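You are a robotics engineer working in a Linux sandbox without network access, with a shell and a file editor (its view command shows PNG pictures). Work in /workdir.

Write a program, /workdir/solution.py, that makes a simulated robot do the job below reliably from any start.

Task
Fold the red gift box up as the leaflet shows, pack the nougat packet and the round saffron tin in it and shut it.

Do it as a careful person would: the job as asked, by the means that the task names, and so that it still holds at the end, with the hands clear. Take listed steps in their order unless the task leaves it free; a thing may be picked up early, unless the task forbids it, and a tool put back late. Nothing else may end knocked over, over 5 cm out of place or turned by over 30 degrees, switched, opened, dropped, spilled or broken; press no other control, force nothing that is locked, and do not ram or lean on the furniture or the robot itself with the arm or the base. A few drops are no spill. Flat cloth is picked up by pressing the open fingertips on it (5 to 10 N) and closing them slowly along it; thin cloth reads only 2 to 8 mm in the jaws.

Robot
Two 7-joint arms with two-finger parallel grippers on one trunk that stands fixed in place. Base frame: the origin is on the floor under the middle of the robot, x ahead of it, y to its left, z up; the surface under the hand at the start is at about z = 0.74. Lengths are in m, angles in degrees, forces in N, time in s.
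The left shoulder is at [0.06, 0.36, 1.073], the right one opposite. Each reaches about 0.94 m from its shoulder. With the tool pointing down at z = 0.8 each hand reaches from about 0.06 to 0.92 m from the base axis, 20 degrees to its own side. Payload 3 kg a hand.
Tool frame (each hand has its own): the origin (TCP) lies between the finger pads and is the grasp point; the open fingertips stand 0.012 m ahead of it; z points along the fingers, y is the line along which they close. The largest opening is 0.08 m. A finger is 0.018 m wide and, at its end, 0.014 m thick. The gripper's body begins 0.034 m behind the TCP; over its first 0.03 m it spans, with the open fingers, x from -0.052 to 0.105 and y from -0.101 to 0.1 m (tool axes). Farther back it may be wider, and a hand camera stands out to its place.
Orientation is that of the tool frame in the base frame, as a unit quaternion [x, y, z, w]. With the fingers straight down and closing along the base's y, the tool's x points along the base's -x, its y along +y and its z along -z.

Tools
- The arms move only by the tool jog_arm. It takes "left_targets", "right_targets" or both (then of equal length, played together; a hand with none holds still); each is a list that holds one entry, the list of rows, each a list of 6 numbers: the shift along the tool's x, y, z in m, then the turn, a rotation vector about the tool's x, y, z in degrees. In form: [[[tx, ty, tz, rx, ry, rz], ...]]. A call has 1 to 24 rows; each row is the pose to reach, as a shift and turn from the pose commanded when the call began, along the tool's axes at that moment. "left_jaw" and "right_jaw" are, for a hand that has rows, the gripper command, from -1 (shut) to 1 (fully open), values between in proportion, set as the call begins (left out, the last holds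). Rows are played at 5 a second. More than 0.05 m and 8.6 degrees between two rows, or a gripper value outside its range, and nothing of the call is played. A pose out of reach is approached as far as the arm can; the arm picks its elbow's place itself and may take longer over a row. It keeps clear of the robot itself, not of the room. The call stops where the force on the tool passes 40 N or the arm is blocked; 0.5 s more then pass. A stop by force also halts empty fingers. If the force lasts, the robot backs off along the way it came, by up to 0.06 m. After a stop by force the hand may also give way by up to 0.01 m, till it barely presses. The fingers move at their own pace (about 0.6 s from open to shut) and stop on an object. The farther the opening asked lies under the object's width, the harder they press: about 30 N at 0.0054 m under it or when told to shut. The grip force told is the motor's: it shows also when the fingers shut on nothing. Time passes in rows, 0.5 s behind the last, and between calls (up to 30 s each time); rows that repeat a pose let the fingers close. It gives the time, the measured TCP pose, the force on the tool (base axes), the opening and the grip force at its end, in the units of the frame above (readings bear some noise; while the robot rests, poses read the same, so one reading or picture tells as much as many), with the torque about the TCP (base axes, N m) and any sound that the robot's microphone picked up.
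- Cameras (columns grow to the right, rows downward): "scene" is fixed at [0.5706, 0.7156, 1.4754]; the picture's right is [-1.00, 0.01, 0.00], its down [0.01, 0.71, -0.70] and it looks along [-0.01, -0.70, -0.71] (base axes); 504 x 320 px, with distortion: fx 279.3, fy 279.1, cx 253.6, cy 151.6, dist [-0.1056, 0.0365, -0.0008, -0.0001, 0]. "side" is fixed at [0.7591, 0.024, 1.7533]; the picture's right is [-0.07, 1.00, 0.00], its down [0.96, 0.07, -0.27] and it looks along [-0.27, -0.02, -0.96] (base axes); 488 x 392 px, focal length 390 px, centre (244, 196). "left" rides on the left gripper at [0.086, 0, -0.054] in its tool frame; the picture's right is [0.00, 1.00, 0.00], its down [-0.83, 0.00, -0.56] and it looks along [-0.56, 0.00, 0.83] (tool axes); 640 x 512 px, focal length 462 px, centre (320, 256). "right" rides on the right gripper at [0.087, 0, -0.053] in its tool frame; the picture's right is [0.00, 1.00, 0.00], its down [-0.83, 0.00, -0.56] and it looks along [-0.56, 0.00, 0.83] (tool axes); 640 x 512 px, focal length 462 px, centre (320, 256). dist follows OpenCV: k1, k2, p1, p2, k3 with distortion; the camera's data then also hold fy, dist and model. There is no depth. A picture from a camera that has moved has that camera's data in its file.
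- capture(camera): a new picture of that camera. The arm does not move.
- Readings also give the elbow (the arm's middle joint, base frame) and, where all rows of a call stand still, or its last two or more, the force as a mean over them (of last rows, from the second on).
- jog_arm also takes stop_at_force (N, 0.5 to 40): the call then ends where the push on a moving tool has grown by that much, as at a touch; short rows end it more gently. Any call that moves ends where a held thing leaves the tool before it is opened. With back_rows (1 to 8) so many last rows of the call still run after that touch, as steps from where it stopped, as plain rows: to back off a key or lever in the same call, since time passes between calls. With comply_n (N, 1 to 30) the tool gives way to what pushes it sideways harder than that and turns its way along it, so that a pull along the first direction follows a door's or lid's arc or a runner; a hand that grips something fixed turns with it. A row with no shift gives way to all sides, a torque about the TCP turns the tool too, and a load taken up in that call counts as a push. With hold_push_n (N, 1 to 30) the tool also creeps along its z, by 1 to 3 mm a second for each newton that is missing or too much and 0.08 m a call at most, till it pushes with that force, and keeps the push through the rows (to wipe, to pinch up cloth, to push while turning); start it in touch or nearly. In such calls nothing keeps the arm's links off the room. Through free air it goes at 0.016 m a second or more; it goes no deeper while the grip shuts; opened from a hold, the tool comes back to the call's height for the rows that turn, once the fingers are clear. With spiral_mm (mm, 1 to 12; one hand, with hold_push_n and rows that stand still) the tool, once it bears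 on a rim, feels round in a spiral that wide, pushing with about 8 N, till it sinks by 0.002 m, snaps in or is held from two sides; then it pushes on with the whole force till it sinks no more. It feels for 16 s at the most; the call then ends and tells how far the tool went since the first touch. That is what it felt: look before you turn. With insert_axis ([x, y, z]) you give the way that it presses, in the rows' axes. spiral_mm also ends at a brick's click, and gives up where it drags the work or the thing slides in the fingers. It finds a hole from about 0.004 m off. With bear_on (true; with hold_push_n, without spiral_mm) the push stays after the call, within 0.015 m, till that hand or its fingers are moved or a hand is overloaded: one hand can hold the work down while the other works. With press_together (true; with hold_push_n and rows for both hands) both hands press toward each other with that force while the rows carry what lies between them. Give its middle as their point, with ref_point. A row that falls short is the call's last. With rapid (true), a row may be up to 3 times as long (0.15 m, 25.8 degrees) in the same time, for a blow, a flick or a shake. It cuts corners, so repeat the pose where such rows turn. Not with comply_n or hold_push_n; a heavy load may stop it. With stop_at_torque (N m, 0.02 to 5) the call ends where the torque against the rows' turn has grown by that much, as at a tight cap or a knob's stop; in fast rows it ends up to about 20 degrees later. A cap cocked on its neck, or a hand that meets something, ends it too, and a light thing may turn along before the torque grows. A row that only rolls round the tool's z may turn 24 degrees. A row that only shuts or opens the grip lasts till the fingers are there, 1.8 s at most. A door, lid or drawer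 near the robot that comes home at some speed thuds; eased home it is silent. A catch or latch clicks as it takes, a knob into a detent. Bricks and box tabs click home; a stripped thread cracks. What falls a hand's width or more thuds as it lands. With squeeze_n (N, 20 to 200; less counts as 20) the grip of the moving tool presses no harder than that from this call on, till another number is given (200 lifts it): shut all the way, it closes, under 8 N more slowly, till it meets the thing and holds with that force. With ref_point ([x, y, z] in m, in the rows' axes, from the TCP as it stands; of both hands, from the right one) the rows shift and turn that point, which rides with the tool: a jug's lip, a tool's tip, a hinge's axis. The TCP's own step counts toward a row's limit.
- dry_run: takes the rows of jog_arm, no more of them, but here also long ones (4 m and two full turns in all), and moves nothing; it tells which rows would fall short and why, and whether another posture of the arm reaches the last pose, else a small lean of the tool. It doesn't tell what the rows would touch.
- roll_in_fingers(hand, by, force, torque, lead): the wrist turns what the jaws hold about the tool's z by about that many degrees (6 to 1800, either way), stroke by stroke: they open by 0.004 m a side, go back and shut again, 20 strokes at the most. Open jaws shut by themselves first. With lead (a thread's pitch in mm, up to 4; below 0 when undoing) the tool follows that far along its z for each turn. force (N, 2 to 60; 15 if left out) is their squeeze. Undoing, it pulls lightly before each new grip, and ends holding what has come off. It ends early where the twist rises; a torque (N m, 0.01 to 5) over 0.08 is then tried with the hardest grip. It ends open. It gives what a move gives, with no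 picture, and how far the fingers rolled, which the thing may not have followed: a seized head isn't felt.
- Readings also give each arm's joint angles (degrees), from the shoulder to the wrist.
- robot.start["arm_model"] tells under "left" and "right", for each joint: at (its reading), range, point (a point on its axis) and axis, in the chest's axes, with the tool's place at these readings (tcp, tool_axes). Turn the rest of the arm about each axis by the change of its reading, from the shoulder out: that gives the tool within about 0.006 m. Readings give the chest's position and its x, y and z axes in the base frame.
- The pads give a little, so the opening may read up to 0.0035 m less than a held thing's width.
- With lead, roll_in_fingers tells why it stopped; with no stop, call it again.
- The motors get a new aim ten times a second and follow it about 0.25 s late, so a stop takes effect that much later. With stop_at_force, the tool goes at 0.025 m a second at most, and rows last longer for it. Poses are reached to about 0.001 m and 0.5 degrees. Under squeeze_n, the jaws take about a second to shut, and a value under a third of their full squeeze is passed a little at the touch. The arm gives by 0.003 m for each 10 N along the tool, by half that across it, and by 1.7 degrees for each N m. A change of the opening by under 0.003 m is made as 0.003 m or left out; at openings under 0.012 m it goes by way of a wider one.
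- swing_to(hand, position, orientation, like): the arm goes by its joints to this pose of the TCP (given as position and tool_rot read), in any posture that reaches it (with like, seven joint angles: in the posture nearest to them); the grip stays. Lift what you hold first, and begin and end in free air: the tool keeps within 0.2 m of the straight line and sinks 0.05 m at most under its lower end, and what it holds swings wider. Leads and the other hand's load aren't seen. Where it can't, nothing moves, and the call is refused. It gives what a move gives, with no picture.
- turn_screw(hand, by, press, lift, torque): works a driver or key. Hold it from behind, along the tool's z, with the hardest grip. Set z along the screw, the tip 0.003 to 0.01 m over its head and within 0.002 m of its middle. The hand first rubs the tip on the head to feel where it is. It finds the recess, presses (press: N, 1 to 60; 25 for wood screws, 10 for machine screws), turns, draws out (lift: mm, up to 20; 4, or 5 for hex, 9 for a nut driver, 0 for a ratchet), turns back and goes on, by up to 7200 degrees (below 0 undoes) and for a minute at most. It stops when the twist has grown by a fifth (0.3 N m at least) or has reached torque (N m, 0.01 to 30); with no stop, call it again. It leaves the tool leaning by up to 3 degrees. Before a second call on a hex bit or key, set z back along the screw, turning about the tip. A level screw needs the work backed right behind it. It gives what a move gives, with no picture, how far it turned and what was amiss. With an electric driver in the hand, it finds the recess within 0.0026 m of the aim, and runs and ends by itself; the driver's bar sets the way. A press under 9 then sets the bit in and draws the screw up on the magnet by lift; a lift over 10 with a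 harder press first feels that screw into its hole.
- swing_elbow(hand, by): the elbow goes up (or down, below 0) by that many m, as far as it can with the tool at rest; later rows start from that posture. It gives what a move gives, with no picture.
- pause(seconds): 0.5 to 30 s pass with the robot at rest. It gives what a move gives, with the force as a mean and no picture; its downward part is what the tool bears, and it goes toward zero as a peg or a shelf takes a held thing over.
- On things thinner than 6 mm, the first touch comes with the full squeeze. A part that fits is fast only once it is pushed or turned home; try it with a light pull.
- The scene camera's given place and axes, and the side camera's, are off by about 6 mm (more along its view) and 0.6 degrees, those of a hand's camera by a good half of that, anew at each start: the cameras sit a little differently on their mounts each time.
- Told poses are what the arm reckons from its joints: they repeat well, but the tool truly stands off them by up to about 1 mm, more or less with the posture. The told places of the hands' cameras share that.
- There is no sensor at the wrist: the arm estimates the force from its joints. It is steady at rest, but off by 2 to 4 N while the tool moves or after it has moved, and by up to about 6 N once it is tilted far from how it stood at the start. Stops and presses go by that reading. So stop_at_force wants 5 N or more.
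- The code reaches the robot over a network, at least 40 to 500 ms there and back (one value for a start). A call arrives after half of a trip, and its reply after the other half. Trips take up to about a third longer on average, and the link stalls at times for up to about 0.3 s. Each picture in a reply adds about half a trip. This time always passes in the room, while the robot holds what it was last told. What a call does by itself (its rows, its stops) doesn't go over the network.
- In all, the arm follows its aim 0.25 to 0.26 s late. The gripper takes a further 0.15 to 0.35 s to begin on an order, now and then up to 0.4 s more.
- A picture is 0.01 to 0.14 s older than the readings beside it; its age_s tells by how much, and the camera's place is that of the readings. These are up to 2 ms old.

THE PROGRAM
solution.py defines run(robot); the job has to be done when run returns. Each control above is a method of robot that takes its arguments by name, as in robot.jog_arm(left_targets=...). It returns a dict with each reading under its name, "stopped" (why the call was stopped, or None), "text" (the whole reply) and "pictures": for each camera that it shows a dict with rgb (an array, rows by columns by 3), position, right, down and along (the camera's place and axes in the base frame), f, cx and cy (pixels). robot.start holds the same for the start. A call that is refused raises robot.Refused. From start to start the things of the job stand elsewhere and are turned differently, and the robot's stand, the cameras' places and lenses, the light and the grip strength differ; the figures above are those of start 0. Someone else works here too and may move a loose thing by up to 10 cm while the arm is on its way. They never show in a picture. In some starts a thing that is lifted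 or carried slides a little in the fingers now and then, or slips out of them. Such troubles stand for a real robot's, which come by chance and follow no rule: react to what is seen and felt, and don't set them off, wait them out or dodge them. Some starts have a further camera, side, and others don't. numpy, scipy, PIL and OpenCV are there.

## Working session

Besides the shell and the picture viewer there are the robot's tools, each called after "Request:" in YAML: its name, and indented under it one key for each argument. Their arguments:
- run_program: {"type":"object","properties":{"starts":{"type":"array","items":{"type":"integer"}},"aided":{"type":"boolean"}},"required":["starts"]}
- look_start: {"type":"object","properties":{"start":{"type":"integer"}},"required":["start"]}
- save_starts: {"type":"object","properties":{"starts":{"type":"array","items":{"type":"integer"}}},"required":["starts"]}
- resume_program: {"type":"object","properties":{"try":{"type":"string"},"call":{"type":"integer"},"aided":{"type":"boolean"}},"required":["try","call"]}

Start 0 reads:
t: 0.0
left_position: [0.4823, 0.2271, 0.9784]
left_tool_rot: [-0.001, 1.0, 0.0, 0.0]
left_force: [0.0, 0.0, 0.0]
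left_moment: [0.0, 0.0, 0.0]
left_grip_width: 0.0799
left_grasp_force: 0.0
left_joint angles: [11.5, -10.3, 6.0, 145.2, 1.5, 45.0, 16.4]
left_elbow: [0.0819, 0.3468, 1.3991]
right_position: [0.5661, -0.3003, 0.9912]
right_tool_rot: [0.0, 1.0, 0.0, 0.0]
right_force: [0.0, 0.0, 0.0]
right_moment: [0.0, 0.0, 0.0]
right_grip_width: 0.0799
right_grasp_force: 0.1
right_joint angles: [5.6, -0.7, 1.1, 132.1, 0.0, 48.6, 6.7]
right_elbow: [0.138, -0.3508, 1.39]
chest position: [-0.0, 0.0003, 1.0732]
chest axes: [[1.0, 0.0004, 0.0], [-0.0004, 1.0, 0.0], [0.0, 0.0, 1.0]]
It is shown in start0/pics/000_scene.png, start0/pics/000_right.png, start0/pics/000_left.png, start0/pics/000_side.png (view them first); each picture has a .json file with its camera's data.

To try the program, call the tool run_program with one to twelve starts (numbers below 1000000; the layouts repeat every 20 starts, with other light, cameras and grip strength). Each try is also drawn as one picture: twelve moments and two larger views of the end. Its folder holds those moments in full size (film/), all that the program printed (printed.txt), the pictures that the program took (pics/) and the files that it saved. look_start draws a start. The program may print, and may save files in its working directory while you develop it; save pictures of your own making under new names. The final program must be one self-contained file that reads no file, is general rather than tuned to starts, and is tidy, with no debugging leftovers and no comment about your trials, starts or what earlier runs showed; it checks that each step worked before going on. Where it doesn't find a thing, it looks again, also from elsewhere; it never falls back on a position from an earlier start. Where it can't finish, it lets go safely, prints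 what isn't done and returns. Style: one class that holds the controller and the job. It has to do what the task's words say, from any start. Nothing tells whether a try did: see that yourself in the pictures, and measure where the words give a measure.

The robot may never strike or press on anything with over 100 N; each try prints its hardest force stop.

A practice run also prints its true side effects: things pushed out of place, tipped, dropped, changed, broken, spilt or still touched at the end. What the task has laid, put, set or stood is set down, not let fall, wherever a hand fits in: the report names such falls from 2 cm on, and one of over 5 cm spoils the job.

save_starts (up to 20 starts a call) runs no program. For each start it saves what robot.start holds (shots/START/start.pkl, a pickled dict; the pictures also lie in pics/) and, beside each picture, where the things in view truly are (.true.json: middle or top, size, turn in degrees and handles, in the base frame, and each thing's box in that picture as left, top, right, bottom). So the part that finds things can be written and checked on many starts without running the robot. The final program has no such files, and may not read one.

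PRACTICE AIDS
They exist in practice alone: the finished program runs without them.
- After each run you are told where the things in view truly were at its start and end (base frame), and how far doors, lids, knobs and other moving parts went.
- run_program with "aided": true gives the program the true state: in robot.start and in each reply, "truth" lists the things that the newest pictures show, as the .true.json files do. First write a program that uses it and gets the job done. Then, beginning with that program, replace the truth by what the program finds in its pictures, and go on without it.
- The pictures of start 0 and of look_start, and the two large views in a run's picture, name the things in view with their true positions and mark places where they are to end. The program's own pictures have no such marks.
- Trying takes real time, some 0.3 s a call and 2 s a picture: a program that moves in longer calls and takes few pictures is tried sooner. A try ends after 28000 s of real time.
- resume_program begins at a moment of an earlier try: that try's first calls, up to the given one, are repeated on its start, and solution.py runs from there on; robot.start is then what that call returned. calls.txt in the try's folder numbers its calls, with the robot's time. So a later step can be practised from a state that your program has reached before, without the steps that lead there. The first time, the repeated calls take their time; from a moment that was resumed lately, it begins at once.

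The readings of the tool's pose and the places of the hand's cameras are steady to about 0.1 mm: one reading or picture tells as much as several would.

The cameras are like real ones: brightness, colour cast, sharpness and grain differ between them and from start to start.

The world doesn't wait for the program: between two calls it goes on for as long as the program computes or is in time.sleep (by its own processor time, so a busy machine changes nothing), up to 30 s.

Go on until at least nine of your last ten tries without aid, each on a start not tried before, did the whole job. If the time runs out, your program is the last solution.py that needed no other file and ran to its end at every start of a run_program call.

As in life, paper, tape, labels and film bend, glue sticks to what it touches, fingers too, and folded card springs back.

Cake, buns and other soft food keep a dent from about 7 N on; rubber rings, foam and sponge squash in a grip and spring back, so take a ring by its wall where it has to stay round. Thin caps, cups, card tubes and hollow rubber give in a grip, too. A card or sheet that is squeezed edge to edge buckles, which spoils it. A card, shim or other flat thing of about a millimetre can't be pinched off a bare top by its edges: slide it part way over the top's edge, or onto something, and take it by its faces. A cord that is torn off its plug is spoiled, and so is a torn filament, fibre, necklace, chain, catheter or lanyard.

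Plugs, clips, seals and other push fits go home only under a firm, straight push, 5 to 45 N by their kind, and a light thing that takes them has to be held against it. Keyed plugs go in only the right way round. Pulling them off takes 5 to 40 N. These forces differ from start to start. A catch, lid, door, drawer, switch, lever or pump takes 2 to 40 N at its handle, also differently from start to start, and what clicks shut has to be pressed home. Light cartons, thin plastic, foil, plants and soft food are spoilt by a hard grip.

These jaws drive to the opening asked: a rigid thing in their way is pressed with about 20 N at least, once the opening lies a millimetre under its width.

```bash
cd /workdir; ls -laR . | head -50; nproc; free -g; python3 -c "import numpy, scipy, cv2, PIL, sys; print(sys.version, numpy.__version__, scipy.__version__, cv2.__version__)"
```

```text
.:
total 16
drwxr-xr-x  4 agent agent 4096 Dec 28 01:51 .
drwxr-xr-x 22 root  root  4096 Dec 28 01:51 ..
drwxr-xr-x  2 agent agent 4096 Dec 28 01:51 pics
drwxr-xr-x  3 agent agent 4096 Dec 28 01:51 start0

./pics:
total 8
drwxr-xr-x 2 agent agent 4096 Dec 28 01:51 .
drwxr-xr-x 4 agent agent 4096 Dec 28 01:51 ..

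./start0:
total 12
drwxr-xr-x 3 agent agent 4096 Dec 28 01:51 .
drwxr-xr-x 4 agent agent 4096 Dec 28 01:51 ..
drwxr-xr-x 2 agent agent 4096 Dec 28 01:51 pics

./start0/pics:
total 1432
drwxr-xr-x 2 agent agent   4096 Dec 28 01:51 .
drwxr-xr-x 3 agent agent   4096 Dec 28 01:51 ..
-rw-r--r-- 1 agent agent    196 Jan  1  1970 000_left.json
-rw-r--r-- 1 agent agent 351110 Jan  1  1970 000_left.png
-rw-r--r-- 1 agent agent    195 Jan  1  1970 000_right.json
-rw-r--r-- 1 agent agent 486779 Jan  1  1970 000_right.png
-rw-r--r-- 1 agent agent    278 Jan  1  1970 000_scene.json
-rw-r--r-- 1 agent agent 265620 Jan  1  1970 000_scene.png
-rw-r--r-- 1 agent agent    196 Jan  1  1970 000_side.json
-rw-r--r-- 1 agent agent 333339 Jan  1  1970 000_side.png
2
               total        used        free      shared  buff/cache   available
Mem:               3           0           3           0           0           3
Swap:              0           0           0
3.13.15 (main, Aug  5 2026, 12:25:43) [GCC 15.3.0] 2.3.5 1.16.1 4.12.0
```

View /workdir/start0/pics/000_scene.png

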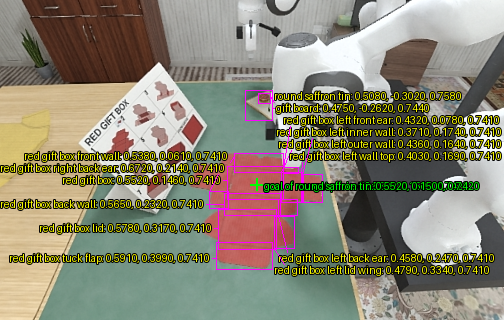

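View /workdir/start0/pics/000_right.png

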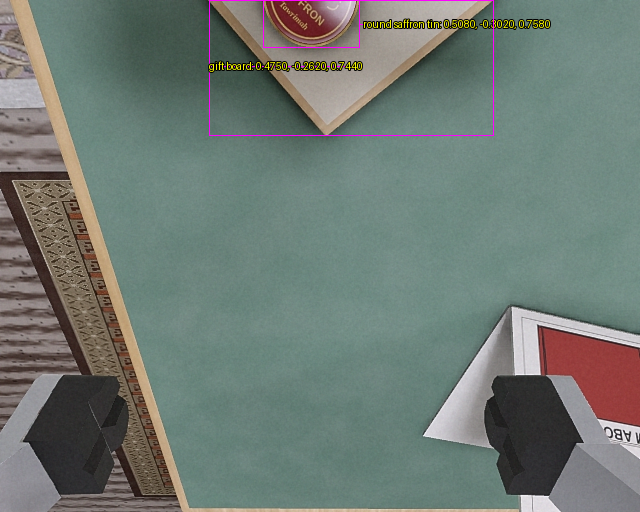

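View /workdir/start0/pics/000_left.png

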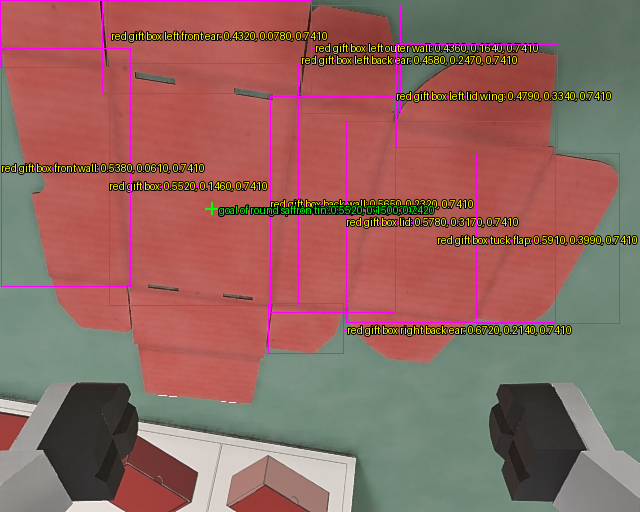

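View /workdir/start0/pics/000_side.png

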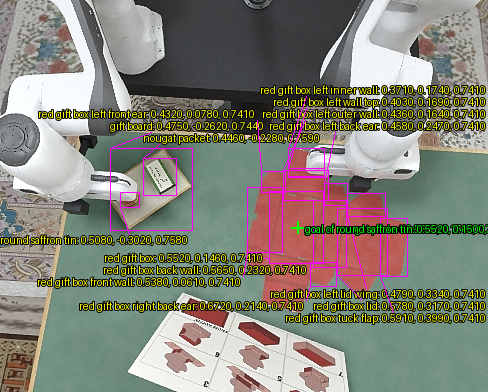

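Request:
save_starts:
  starts: [0,1,2,3,4,5,6,7,8,9,10,11,12,13,14,15,16,17,18,19]

```text
shots/0: start.pkl, pics/000_scene.true.json, pics/000_right.true.json, pics/000_left.true.json, pics/000_side.true.json
shots/1: start.pkl, pics/000_scene.true.json, pics/000_right.true.json, pics/000_left.true.json, pics/000_side.true.json
shots/2: start.pkl, pics/000_scene.true.json, pics/000_right.true.json, pics/000_left.true.json, pics/000_side.true.json
shots/3: start.pkl, pics/000_scene.true.json, pics/000_right.true.json, pics/000_left.true.json, pics/000_side.true.json
shots/4: start.pkl, pics/000_scene.true.json, pics/000_right.true.json, pics/000_left.true.json, pics/000_side.true.json
shots/5: start.pkl, pics/000_scene.true.json, pics/000_right.true.json, pics/000_left.true.json, pics/000_side.true.json
shots/6: start.pkl, pics/000_scene.true.json, pics/000_right.true.json, pics/000_left.true.json, pics/000_side.true.json
shots/7: start.pkl, pics/000_scene.true.json, pics/000_right.true.json, pics/000_left.true.json, pics/000_side.true.json
shots/8: start.pkl, pics/000_scene.true.json, pics/000_right.true.json, pics/000_left.true.json, pics/000_side.true.json
shots/9: start.pkl, pics/000_scene.true.json, pics/000_right.true.json, pics/000_left.true.json, pics/000_side.true.json
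shots/10: start.pkl, pics/000_scene.true.json, pics/000_right.true.json, pics/000_left.true.json, pics/000_side.true.json
shots/11: start.pkl, pics/000_scene.true.json, pics/000_right.true.json, pics/000_left.true.json, pics/000_side.true.json
shots/12: start.pkl, pics/000_scene.true.json, pics/000_right.true.json, pics/000_left.true.json, pics/000_side.true.json
shots/13: start.pkl, pics/000_scene.true.json, pics/000_right.true.json, pics/000_left.true.json, pics/000_side.true.json
shots/14: start.pkl, pics/000_scene.true.json, pics/000_right.true.json, pics/000_left.true.json, pics/000_side.true.json
shots/15: start.pkl, pics/000_scene.true.json, pics/000_right.true.json, pics/000_left.true.json, pics/000_side.true.json
shots/16: start.pkl, pics/000_scene.true.json, pics/000_right.true.json, pics/000_left.true.json, pics/000_side.true.json
shots/17: start.pkl, pics/000_scene.true.json, pics/000_right.true.json, pics/000_left.true.json, pics/000_side.true.json
shots/18: start.pkl, pics/000_scene.true.json, pics/000_right.true.json, pics/000_left.true.json, pics/000_side.true.json
shots/19: start.pkl, pics/000_scene.true.json, pics/000_right.true.json, pics/000_left.true.json, pics/000_side.true.json
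```

```bash
cd /workdir; cat start0/pics/*.json; ls -R shots | head -40
```

```text
{"position": [0.3954, 0.227, 1.0319], "right": [-0.0004, 1.0, -0.0009], "down": [0.8264, 0.0008, 0.5632], "along": [0.5632, -0.0006, -0.8264], "f": 461.9, "cx": 320.0, "cy": 256.0, "age_s": 0.035}{"position": [0.4794, -0.3004, 1.044], "right": [-0.0001, 1.0, -0.0014], "down": [0.826, 0.0009, 0.5638], "along": [0.5638, -0.0012, -0.826], "f": 461.9, "cx": 320.0, "cy": 256.0, "age_s": 0.039}{"position": [0.5706, 0.7156, 1.4754], "right": [-0.9999, 0.0144, 0.0], "down": [0.0103, 0.7145, -0.6995], "along": [-0.0101, -0.6995, -0.7146], "f": 279.3, "cx": 253.6, "cy": 151.6, "fy": 279.1, "dist": [-0.1056, 0.0365, -0.0008, -0.0001, 0], "model": "radial", "age_s": 0.027}{"position": [0.7591, 0.024, 1.7533], "right": [-0.0723, 0.9974, 0.0], "down": [0.9605, 0.0696, -0.2694], "along": [-0.2687, -0.0195, -0.963], "f": 389.6, "cx": 244.0, "cy": 196.0, "age_s": 0.045}shots:
0
1
10
11
12
13
14
15
16
17
18
19
2
3
4
5
6
7
8
9

shots/0:
pics
start.pkl

shots/0/pics:
000_left.json
000_left.png
000_left.true.json
000_right.json
000_right.png
000_right.true.json
000_scene.json
000_scene.png
000_scene.true.json
000_side.json
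000_side.png
000_side.true.json
```

```bash
cd /workdir; cat shots/0/pics/000_side.true.json; echo; cat shots/0/pics/000_left.true.json; echo; python3 -c "
import pickle
d=pickle.load(open('shots/0/start.pkl','rb'))
for k,v in d.items():
    if k=='pictures':
        for c,p in v.items(): print(c,{a:(b.shape if hasattr(b,'shape') else b) for a,b in p.items()})
    else: print(k,repr(v))
"
```

```text
{"time_s": 0.0, "things": [{"name": "red gift box", "centre": [0.552, 0.146, 0.741], "size": [0.171, 0.112, 0.002], "yaw": -9.0, "tilt": 0, "foot_top_z": [0.74, 0.742], "box": [269, 191, 323, 263]}, {"name": "nougat packet", "centre": [0.446, -0.228, 0.759], "size": [0.085, 0.05, 0.02], "yaw": 36.0, "tilt": 0, "foot_top_z": [0.749, 0.769], "box": [143, 158, 176, 195]}, {"name": "red gift box inside", "top": [0.552, 0.15, 0.742], "size": [0.132, 0.086], "yaw": -9.0}, {"name": "round saffron tin", "centre": [0.508, -0.302, 0.758], "size": [0.051, 0.051, 0.018], "yaw": 48.0, "tilt": 0, "foot_top_z": [0.749, 0.767], "box": [120, 192, 139, 207]}, {"name": "red gift box left back ear", "centre": [0.458, 0.247, 0.741], "handles": [[0.438, 0.246, 0.741]], "moves": "turns", "axis": [0.15, 0.99, 0.0], "pivot": [0.483, 0.245, 0.741], "now": 0.0, "shut_open": [90.0, 0.0], "box": [324, 183, 347, 205]}, {"name": "red gift box left outer wall", "centre": [0.436, 0.164, 0.741], "moves": "turns", "axis": [0.15, 0.99, 0.0], "pivot": [0.467, 0.159, 0.741], "now": -0.0, "shut_open": [90.0, 0.0], "box": [283, 170, 328, 200]}, {"name": "red gift box back wall", "centre": [0.565, 0.232, 0.741], "moves": "turns", "axis": [0.99, -0.15, 0.0], "pivot": [0.56, 0.201, 0.741], "now": -0.0, "shut_open": [90.0, 0.0], "box": [313, 200, 346, 267]}, {"name": "red gift box left wall top", "centre": [0.403, 0.169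, 0.741], "moves": "turns", "axis": [0.15, 0.99, 0.0], "pivot": [0.406, 0.169, 0.741], "now": 0.0, "shut_open": [90.0, 0.0], "box": [288, 168, 324, 177]}, {"name": "red gift box left lid wing", "centre": [0.479, 0.334, 0.741], "handles": [[0.458, 0.348, 0.741]], "moves": "turns", "axis": [0.15, 0.99, 0.0], "pivot": [0.502, 0.328, 0.741], "now": 0.0, "shut_open": [90.0, 0.0], "box": [347, 193, 385, 216]}, {"name": "gift board", "centre": [0.475, -0.262, 0.744], "size": [0.14, 0.2, 0.009], "yaw": 40.0, "tilt": 0, "foot_top_z": [0.74, 0.749], "box": [110, 148, 192, 230]}, {"name": "red gift box left inner wall", "centre": [0.371, 0.174, 0.741], "handles": [[0.348, 0.178, 0.741]], "moves": "turns", "axis": [0.15, 0.99, 0.0], "pivot": [0.401, 0.17, 0.741], "now": 0.0, "shut_open": [90.0, 0.0], "box": [288, 148, 324, 176]}, {"name": "red gift box lid", "centre": [0.578, 0.317, 0.741], "moves": "turns", "axis": [0.99, -0.15, 0.0], "pivot": [0.57, 0.263, 0.741], "now": 0.0, "shut_open": [90.0, 0.0], "box": [337, 208, 387, 275]}, {"name": "red gift box left front ear", "centre": [0.432, 0.078, 0.741], "handles": [[0.413, 0.085, 0.741]], "moves": "turns", "axis": [0.15, 0.99, 0.0], "pivot": [0.456, 0.072, 0.741], "now": -0.0, "shut_open": [90.0, 0.0], "box": [261, 171, 285, 192]}, {"name": "red gift box front wall", "centre": [0.538, 0.061, 0.741], "moves": "turns", "axis": [-0.99, 0.15, 0.0], "pivot": [0.543, 0.091, 0.741], "now": 0.0, "shut_open": [90.0, 0.0], "box": [247, 187, 282, 252]}, {"name": "red gift box right back ear", "centre": [0.672, 0.214, 0.741], "handles": [[0.69, 0.207, 0.741]], "moves": "turns", "axis": [-0.15, -0.99, 0.0], "pivot": [0.648, 0.22, 0.741], "now": 0.0, "shut_open": [90.0, 0.0], "box": [310, 262, 336, 286]}, {"name": "red gift box tuck flap", "centre":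 [0.591, 0.399, 0.741], "handles": [[0.594, 0.419, 0.741]], "moves": "turns", "axis": [0.99, -0.15, 0.0], "pivot": [0.587, 0.371, 0.741], "now": -0.0, "shut_open": [90.0, 0.0], "box": [380, 218, 407, 276]}]}
{"time_s": 0.0, "things": [{"name": "red gift box", "centre": [0.552, 0.146, 0.741], "size": [0.171, 0.112, 0.002], "yaw": -9.0, "tilt": 0, "foot_top_z": [0.74, 0.742], "box": [109, 63, 298, 305]}, {"name": "nougat packet", "centre": [0.446, -0.228, 0.759], "size": [0.085, 0.05, 0.02], "yaw": 36.0, "tilt": 0, "foot_top_z": [0.749, 0.769]}, {"name": "red gift box inside", "top": [0.552, 0.15, 0.742], "size": [0.132, 0.086], "yaw": -9.0}, {"name": "round saffron tin", "centre": [0.508, -0.302, 0.758], "size": [0.051, 0.051, 0.018], "yaw": 48.0, "tilt": 0, "foot_top_z": [0.749, 0.767]}, {"name": "red gift box left back ear", "centre": [0.458, 0.247, 0.741], "handles": [[0.438, 0.246, 0.741]], "moves": "turns", "axis": [0.15, 0.99, 0.0], "pivot": [0.483, 0.245, 0.741], "now": 0.0, "shut_open": [90.0, 0.0], "box": [301, 5, 400, 113]}, {"name": "red gift box left outer wall", "centre": [0.436, 0.164, 0.741], "moves": "turns", "axis": [0.15, 0.99, 0.0], "pivot": [0.467, 0.159, 0.741], "now": -0.0, "shut_open": [90.0, 0.0], "box": [102, 0, 311, 93]}, {"name": "red gift box back wall", "centre": [0.565, 0.232, 0.741], "moves": "turns", "axis": [0.99, -0.15, 0.0], "pivot": [0.56, 0.201, 0.741], "now": -0.0, "shut_open": [90.0, 0.0], "box": [270, 96, 395, 312]}, {"name": "red gift box left wall top", "centre": [0.403, 0.169, 0.741], "moves": "turns", "axis": [0.15, 0.99, 0.0], "pivot": [0.406, 0.169, 0.741], "now": 0.0, "shut_open": [90.0, 0.0]}, {"name": "red gift box left lid wing", "centre": [0.479, 0.334, 0.741], "handles": [[0.458, 0.348, 0.741]], "moves": "turns", "axis":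 [0.15, 0.99, 0.0], "pivot": [0.502, 0.328, 0.741], "now": 0.0, "shut_open": [90.0, 0.0], "box": [396, 44, 557, 147]}, {"name": "gift board", "centre": [0.475, -0.262, 0.744], "size": [0.14, 0.2, 0.009], "yaw": 40.0, "tilt": 0, "foot_top_z": [0.74, 0.749]}, {"name": "red gift box left inner wall", "centre": [0.371, 0.174, 0.741], "handles": [[0.348, 0.178, 0.741]], "moves": "turns", "axis": [0.15, 0.99, 0.0], "pivot": [0.401, 0.17, 0.741], "now": 0.0, "shut_open": [90.0, 0.0]}, {"name": "red gift box lid", "centre": [0.578, 0.317, 0.741], "moves": "turns", "axis": [0.99, -0.15, 0.0], "pivot": [0.57, 0.263, 0.741], "now": 0.0, "shut_open": [90.0, 0.0], "box": [346, 121, 555, 322]}, {"name": "red gift box left front ear", "centre": [0.432, 0.078, 0.741], "handles": [[0.413, 0.085, 0.741]], "moves": "turns", "axis": [0.15, 0.99, 0.0], "pivot": [0.456, 0.072, 0.741], "now": -0.0, "shut_open": [90.0, 0.0], "box": [0, 0, 107, 67]}, {"name": "red gift box front wall", "centre": [0.538, 0.061, 0.741], "moves": "turns", "axis": [-0.99, 0.15, 0.0], "pivot": [0.543, 0.091, 0.741], "now": 0.0, "shut_open": [90.0, 0.0], "box": [1, 48, 130, 286]}, {"name": "red gift box right back ear", "centre": [0.672, 0.214, 0.741], "handles": [[0.69, 0.207, 0.741]], "moves": "turns", "axis": [-0.15, -0.99, 0.0], "pivot": [0.648, 0.22, 0.741], "now": 0.0, "shut_open": [90.0, 0.0], "box": [268, 303, 343, 353]}, {"name": "red gift box tuck flap", "centre": [0.591, 0.399, 0.741], "handles": [[0.594, 0.419, 0.741]], "moves": "turns", "axis": [0.99, -0.15, 0.0], "pivot": [0.587, 0.371, 0.741], "now": -0.0, "shut_open": [90.0, 0.0], "box": [476, 153, 619, 323]}]}
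stopped None
text 't: 0.0\nleft_position: [0.4823, 0.2271, 0.9784]\nleft_tool_rot: [-0.001, 1.0, 0.0, 0.0]\nleft_force: [0.0, 0.0, 0.0]\nleft_moment: [0.0, 0.0, 0.0]\nleft_grip_width: 0.0799\nleft_grasp_force: 0.0\nleft_joint angles: [11.5, -10.3, 6.0, 145.2, 1.5, 45.0, 16.4]\nleft_elbow: [0.0819, 0.3468, 1.3991]\nright_position: [0.5661, -0.3003, 0.9912]\nright_tool_rot: [0.0, 1.0, 0.0, 0.0]\nright_force: [0.0, 0.0, 0.0]\nright_moment: [0.0, 0.0, 0.0]\nright_grip_width: 0.0799\nright_grasp_force: 0.1\nright_joint angles: [5.6, -0.7, 1.1, 132.1, 0.0, 48.6, 6.7]\nright_elbow: [0.138, -0.3508, 1.39]\nchest position: [-0.0, 0.0003, 1.0732]\nchest axes: [[1.0, 0.0004, 0.0], [-0.0004, 1.0, 0.0], [0.0, 0.0, 1.0]]'
t 0.0
left_position [0.4823, 0.2271, 0.9784]
left_tool_rot [-0.001, 1.0, 0.0, 0.0]
left_force [0.0, 0.0, 0.0]
left_moment [0.0, 0.0, 0.0]
left_grip_width 0.0799
left_grasp_force 0.0
left_joint angles [11.5, -10.3, 6.0, 145.2, 1.5, 45.0, 16.4]
left_elbow [0.0819, 0.3468, 1.3991]
right_position [0.5661, -0.3003, 0.9912]
right_tool_rot [0.0, 1.0, 0.0, 0.0]
right_force [0.0, 0.0, 0.0]
right_moment [0.0, 0.0, 0.0]
right_grip_width 0.0799
right_grasp_force 0.1
right_joint angles [5.6, -0.7, 1.1, 132.1, 0.0, 48.6, 6.7]
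right_elbow [0.138, -0.3508, 1.39]
chest position [-0.0, 0.0003, 1.0732]
chest axes [[1.0, 0.0004, 0.0], [-0.0004, 1.0, 0.0], [0.0, 0.0, 1.0]]
scene {'position': (3,), 'right': (3,), 'down': (3,), 'along': (3,), 'f': 279.3, 'cx': 253.6, 'cy': 151.6, 'fy': 279.1, 'dist': (5,), 'model': 'radial', 'age_s': 0.027, 'rgb': (320, 504, 3)}
right {'position': (3,), 'right': (3,), 'down': (3,), 'along': (3,), 'f': 461.9, 'cx': 320.0, 'cy': 256.0, 'age_s': 0.039, 'rgb': (512, 640, 3)}
left {'position': (3,), 'right': (3,), 'down': (3,), 'along': (3,), 'f': 461.9, 'cx': 320.0, 'cy': 256.0, 'age_s': 0.035, 'rgb': (512, 640, 3)}
side {'position': (3,), 'right': (3,), 'down': (3,), 'along': (3,), 'f': 389.6, 'cx': 244.0, 'cy': 196.0, 'age_s': 0.045, 'rgb': (392, 488, 3)}
arm_model {'left': {'at': [11.52, -10.27, 6.0, 145.24, 1.52, 45.01, 16.39], 'range': [[-164.0, 164.0], [-99.0, 99.0], [-164.0, 164.0], [6.0, 174.0], [-164.0, 164.0], [-33.0, 179.0], [-209.0, 119.0]], 'point': [[0.06, 0.36, 0.0], [0.06, 0.36, 0.0], [0.0048, 0.3713, 0.3109], [0.0822, 0.3467, 0.3256], [0.398, 0.2517, 0.1122], [0.398, 0.2517, 0.1122], [0.4824, 0.227, 0.0052]], 'axis': [[0.0, 0.0, -1.0], [0.1997, 0.9799, 0.0], [0.1747, -0.0356, -0.984], [0.2994, 0.9539, 0.0186], [-0.6783, 0.1991, 0.7073], [0.2815, 0.9596, -0.0001], [0.0006, 0.0, 1.0]], 'slides': [False, False, False, False, False, False, False], 'tcp': [0.4823, 0.227, -0.0948], 'tool_axes': [[-1.0, -0.0007, 0.0006], [-0.0007, 1.0, 0.0], [-0.0006, 0.0, -1.0]]}, 'right': {'at': [5.58, -0.7, 1.14, 132.07, 0.0, 48.61, 6.7], 'range': [[-164.0, 164.0], [-99.0, 99.0], [-164.0, 164.0], [6.0, 174.0], [-164.0, 164.0], [-33.0, 179.0], [-209.0, 119.0]], 'point': [[0.06, -0.36, 0.0], [0.06, -0.36, 0.0], [0.0562, -0.3604, 0.316], [0.1381, -0.3507, 0.317], [0.4784, -0.3106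, 0.1251], [0.4784, -0.3106, 0.1251], [0.5659, -0.3004, 0.0181]], 'axis': [[0.0, 0.0, 1.0], [-0.0973, 0.9953, 0.0], [-0.0121, -0.0012, 0.9999], [-0.1171, 0.9931, -0.0002], [0.7452, 0.0877, -0.661], [-0.1171, 0.9931, -0.0003], [0.0003, -0.0002, -1.0]], 'slides': [False, False, False, False, False, False, False], 'tcp': [0.5659, -0.3004, -0.0819], 'tool_axes': [[-1.0, -0.0004, -0.0003], [-0.0004, 1.0, -0.0002], [0.0003, -0.0002, -1.0]]}}
```

```bash
cd /workdir; mkdir -p tmp; python3 -c "
import cv2,numpy as np
for cam in ['scene','side','left','right']:
    ims=[]
    for s in range(20):
        im=cv2.imread(f'shots/{s}/pics/000_{cam}.png')
        im=cv2.resize(im,(400,300),interpolation=cv2.INTER_AREA)
        cv2.putText(im,str(s),(5,20),0,0.7,(0,255,255),2)
        ims.append(im)
    g=np.vstack([np.hstack(ims[i*5:i*5+5]) for i in range(4)])
    cv2.imwrite(f'tmp/all_{cam}.png',g)
"
```

```text
(no output)
```

View /workdir/tmp/all_scene.png

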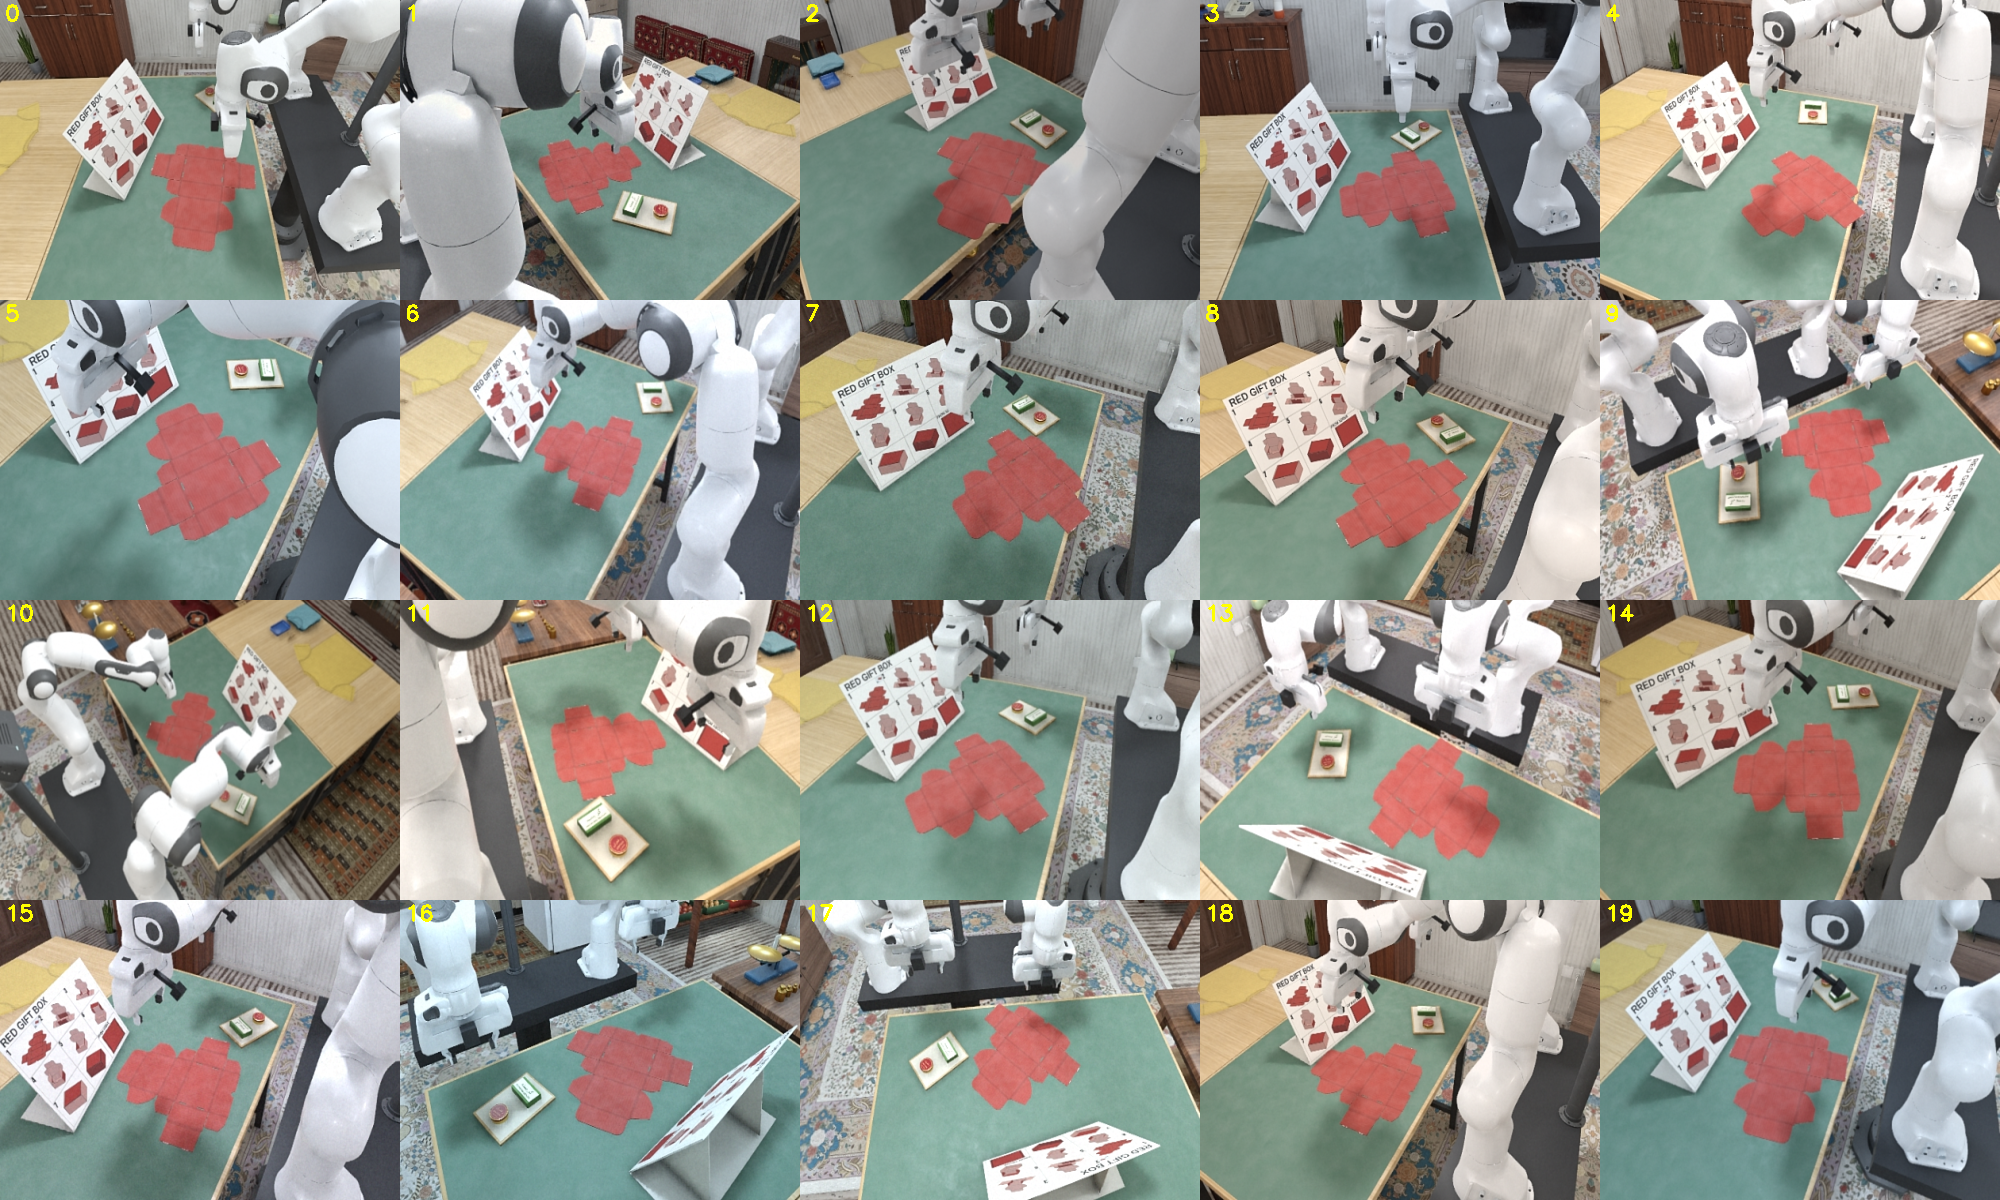

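View /workdir/tmp/all_side.png

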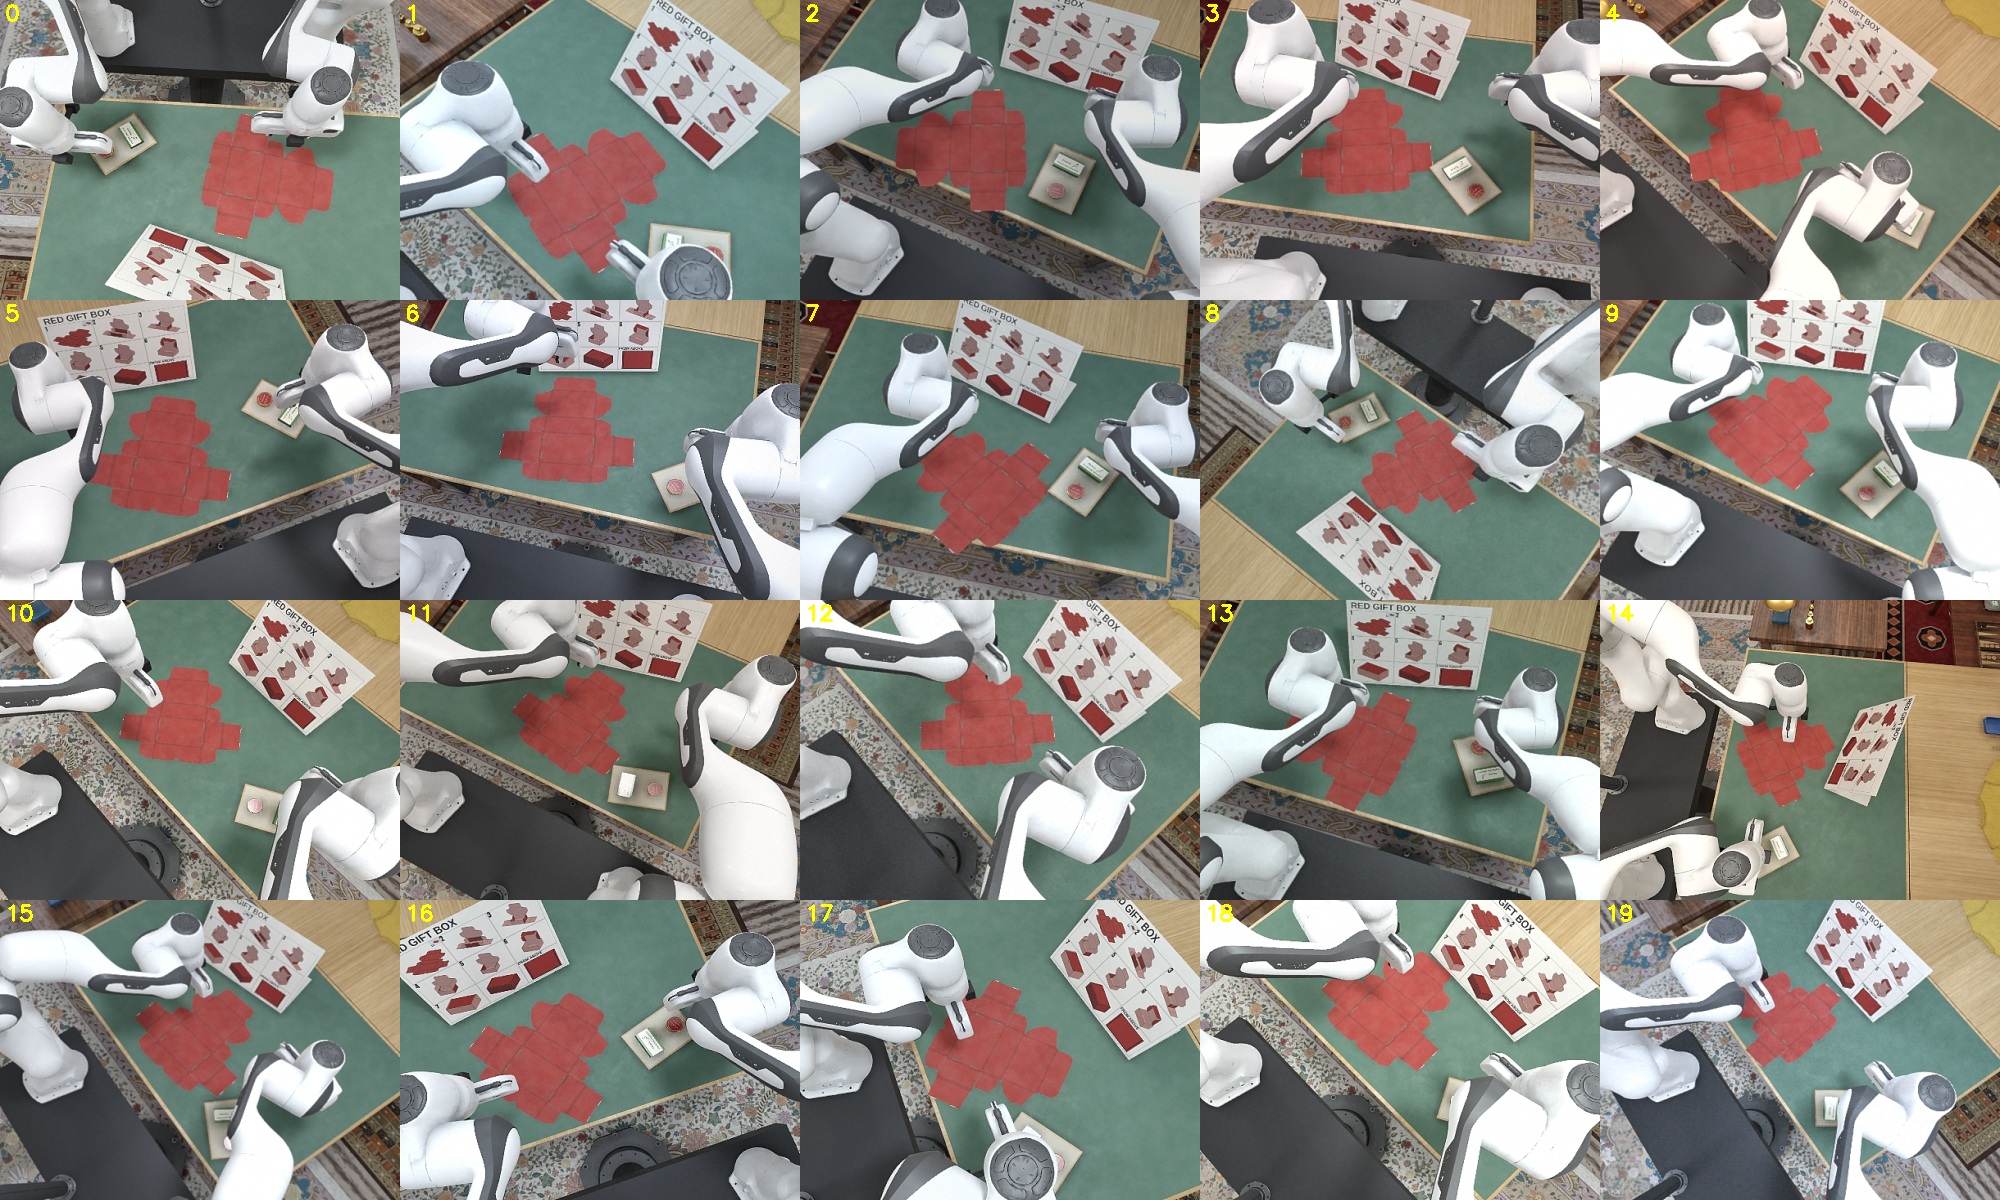

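View /workdir/tmp/all_left.png

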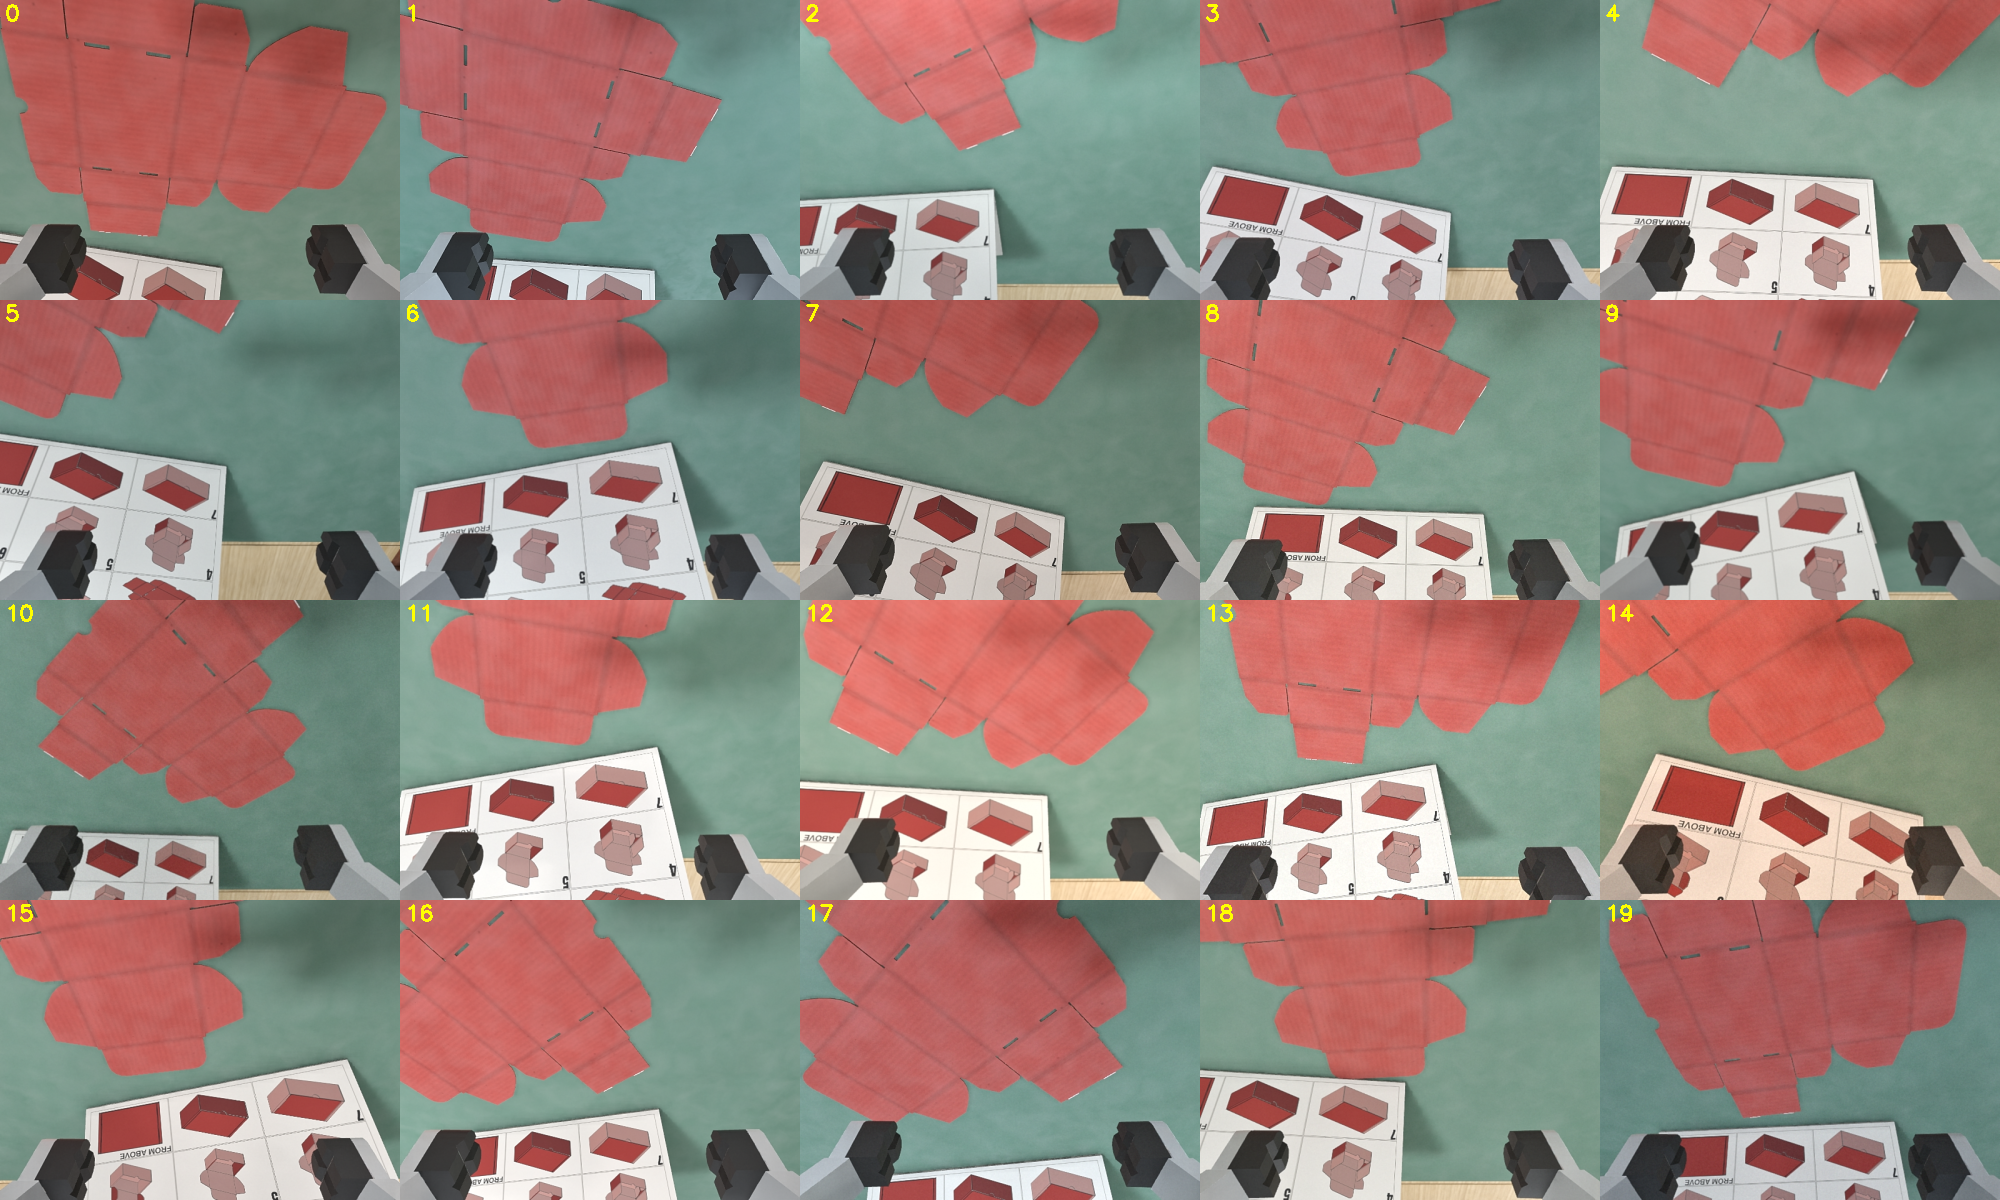

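```bash
cd /workdir; cat > tmp/tab.py <<'E'
import json,glob,pickle,numpy as np
def things(s):
    T={}
    for f in glob.glob(f'shots/{s}/pics/*.true.json'):
        for t in json.load(open(f))['things']:
            T.setdefault(t['name'],t)
    return T
if __name__=='__main__':
  names=set()
  for s in range(20):
    T=things(s); names|=set(T)
    b=T['red gift box']
    d=pickle.load(open(f'shots/{s}/start.pkl','rb'))
    f=lambda n:(T[n]['centre'],T[n]['size'],T[n]['yaw']) if n in T else None
    lid=T.get('red gift box lid')
    ang=np.degrees(np.arctan2(lid['centre'][1]-b['centre'][1],lid['centre'][0]-b['centre'][0]))
    print(s,b['centre'],b['size'],b['yaw'],'lid dir %.0f'%ang,'| N',f('nougat packet'),'| T',f('round saffron tin'),'| B',f('gift board'), list(d['pictures']))
  print(names)
E
python3 tmp/tab.py
```

```text
0 [0.552, 0.146, 0.741] [0.171, 0.112, 0.002] -9.0 lid dir 81 | N ([0.446, -0.228, 0.759], [0.085, 0.05, 0.02], 36.0) | T ([0.508, -0.302, 0.758], [0.051, 0.051, 0.018], 48.0) | B ([0.475, -0.262, 0.744], [0.14, 0.2, 0.009], 40.0) ['scene', 'right', 'left', 'side']Traceback (most recent call last):
  File "/workdir/tmp/tab.py", line 16, in <module>
    ang=np.degrees(np.arctan2(lid['centre'][1]-b['centre'][1],lid['centre'][0]-b['centre'][0]))
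                              ~~~^^^^^^^^^^
TypeError: 'NoneType' object is not subscriptable
```

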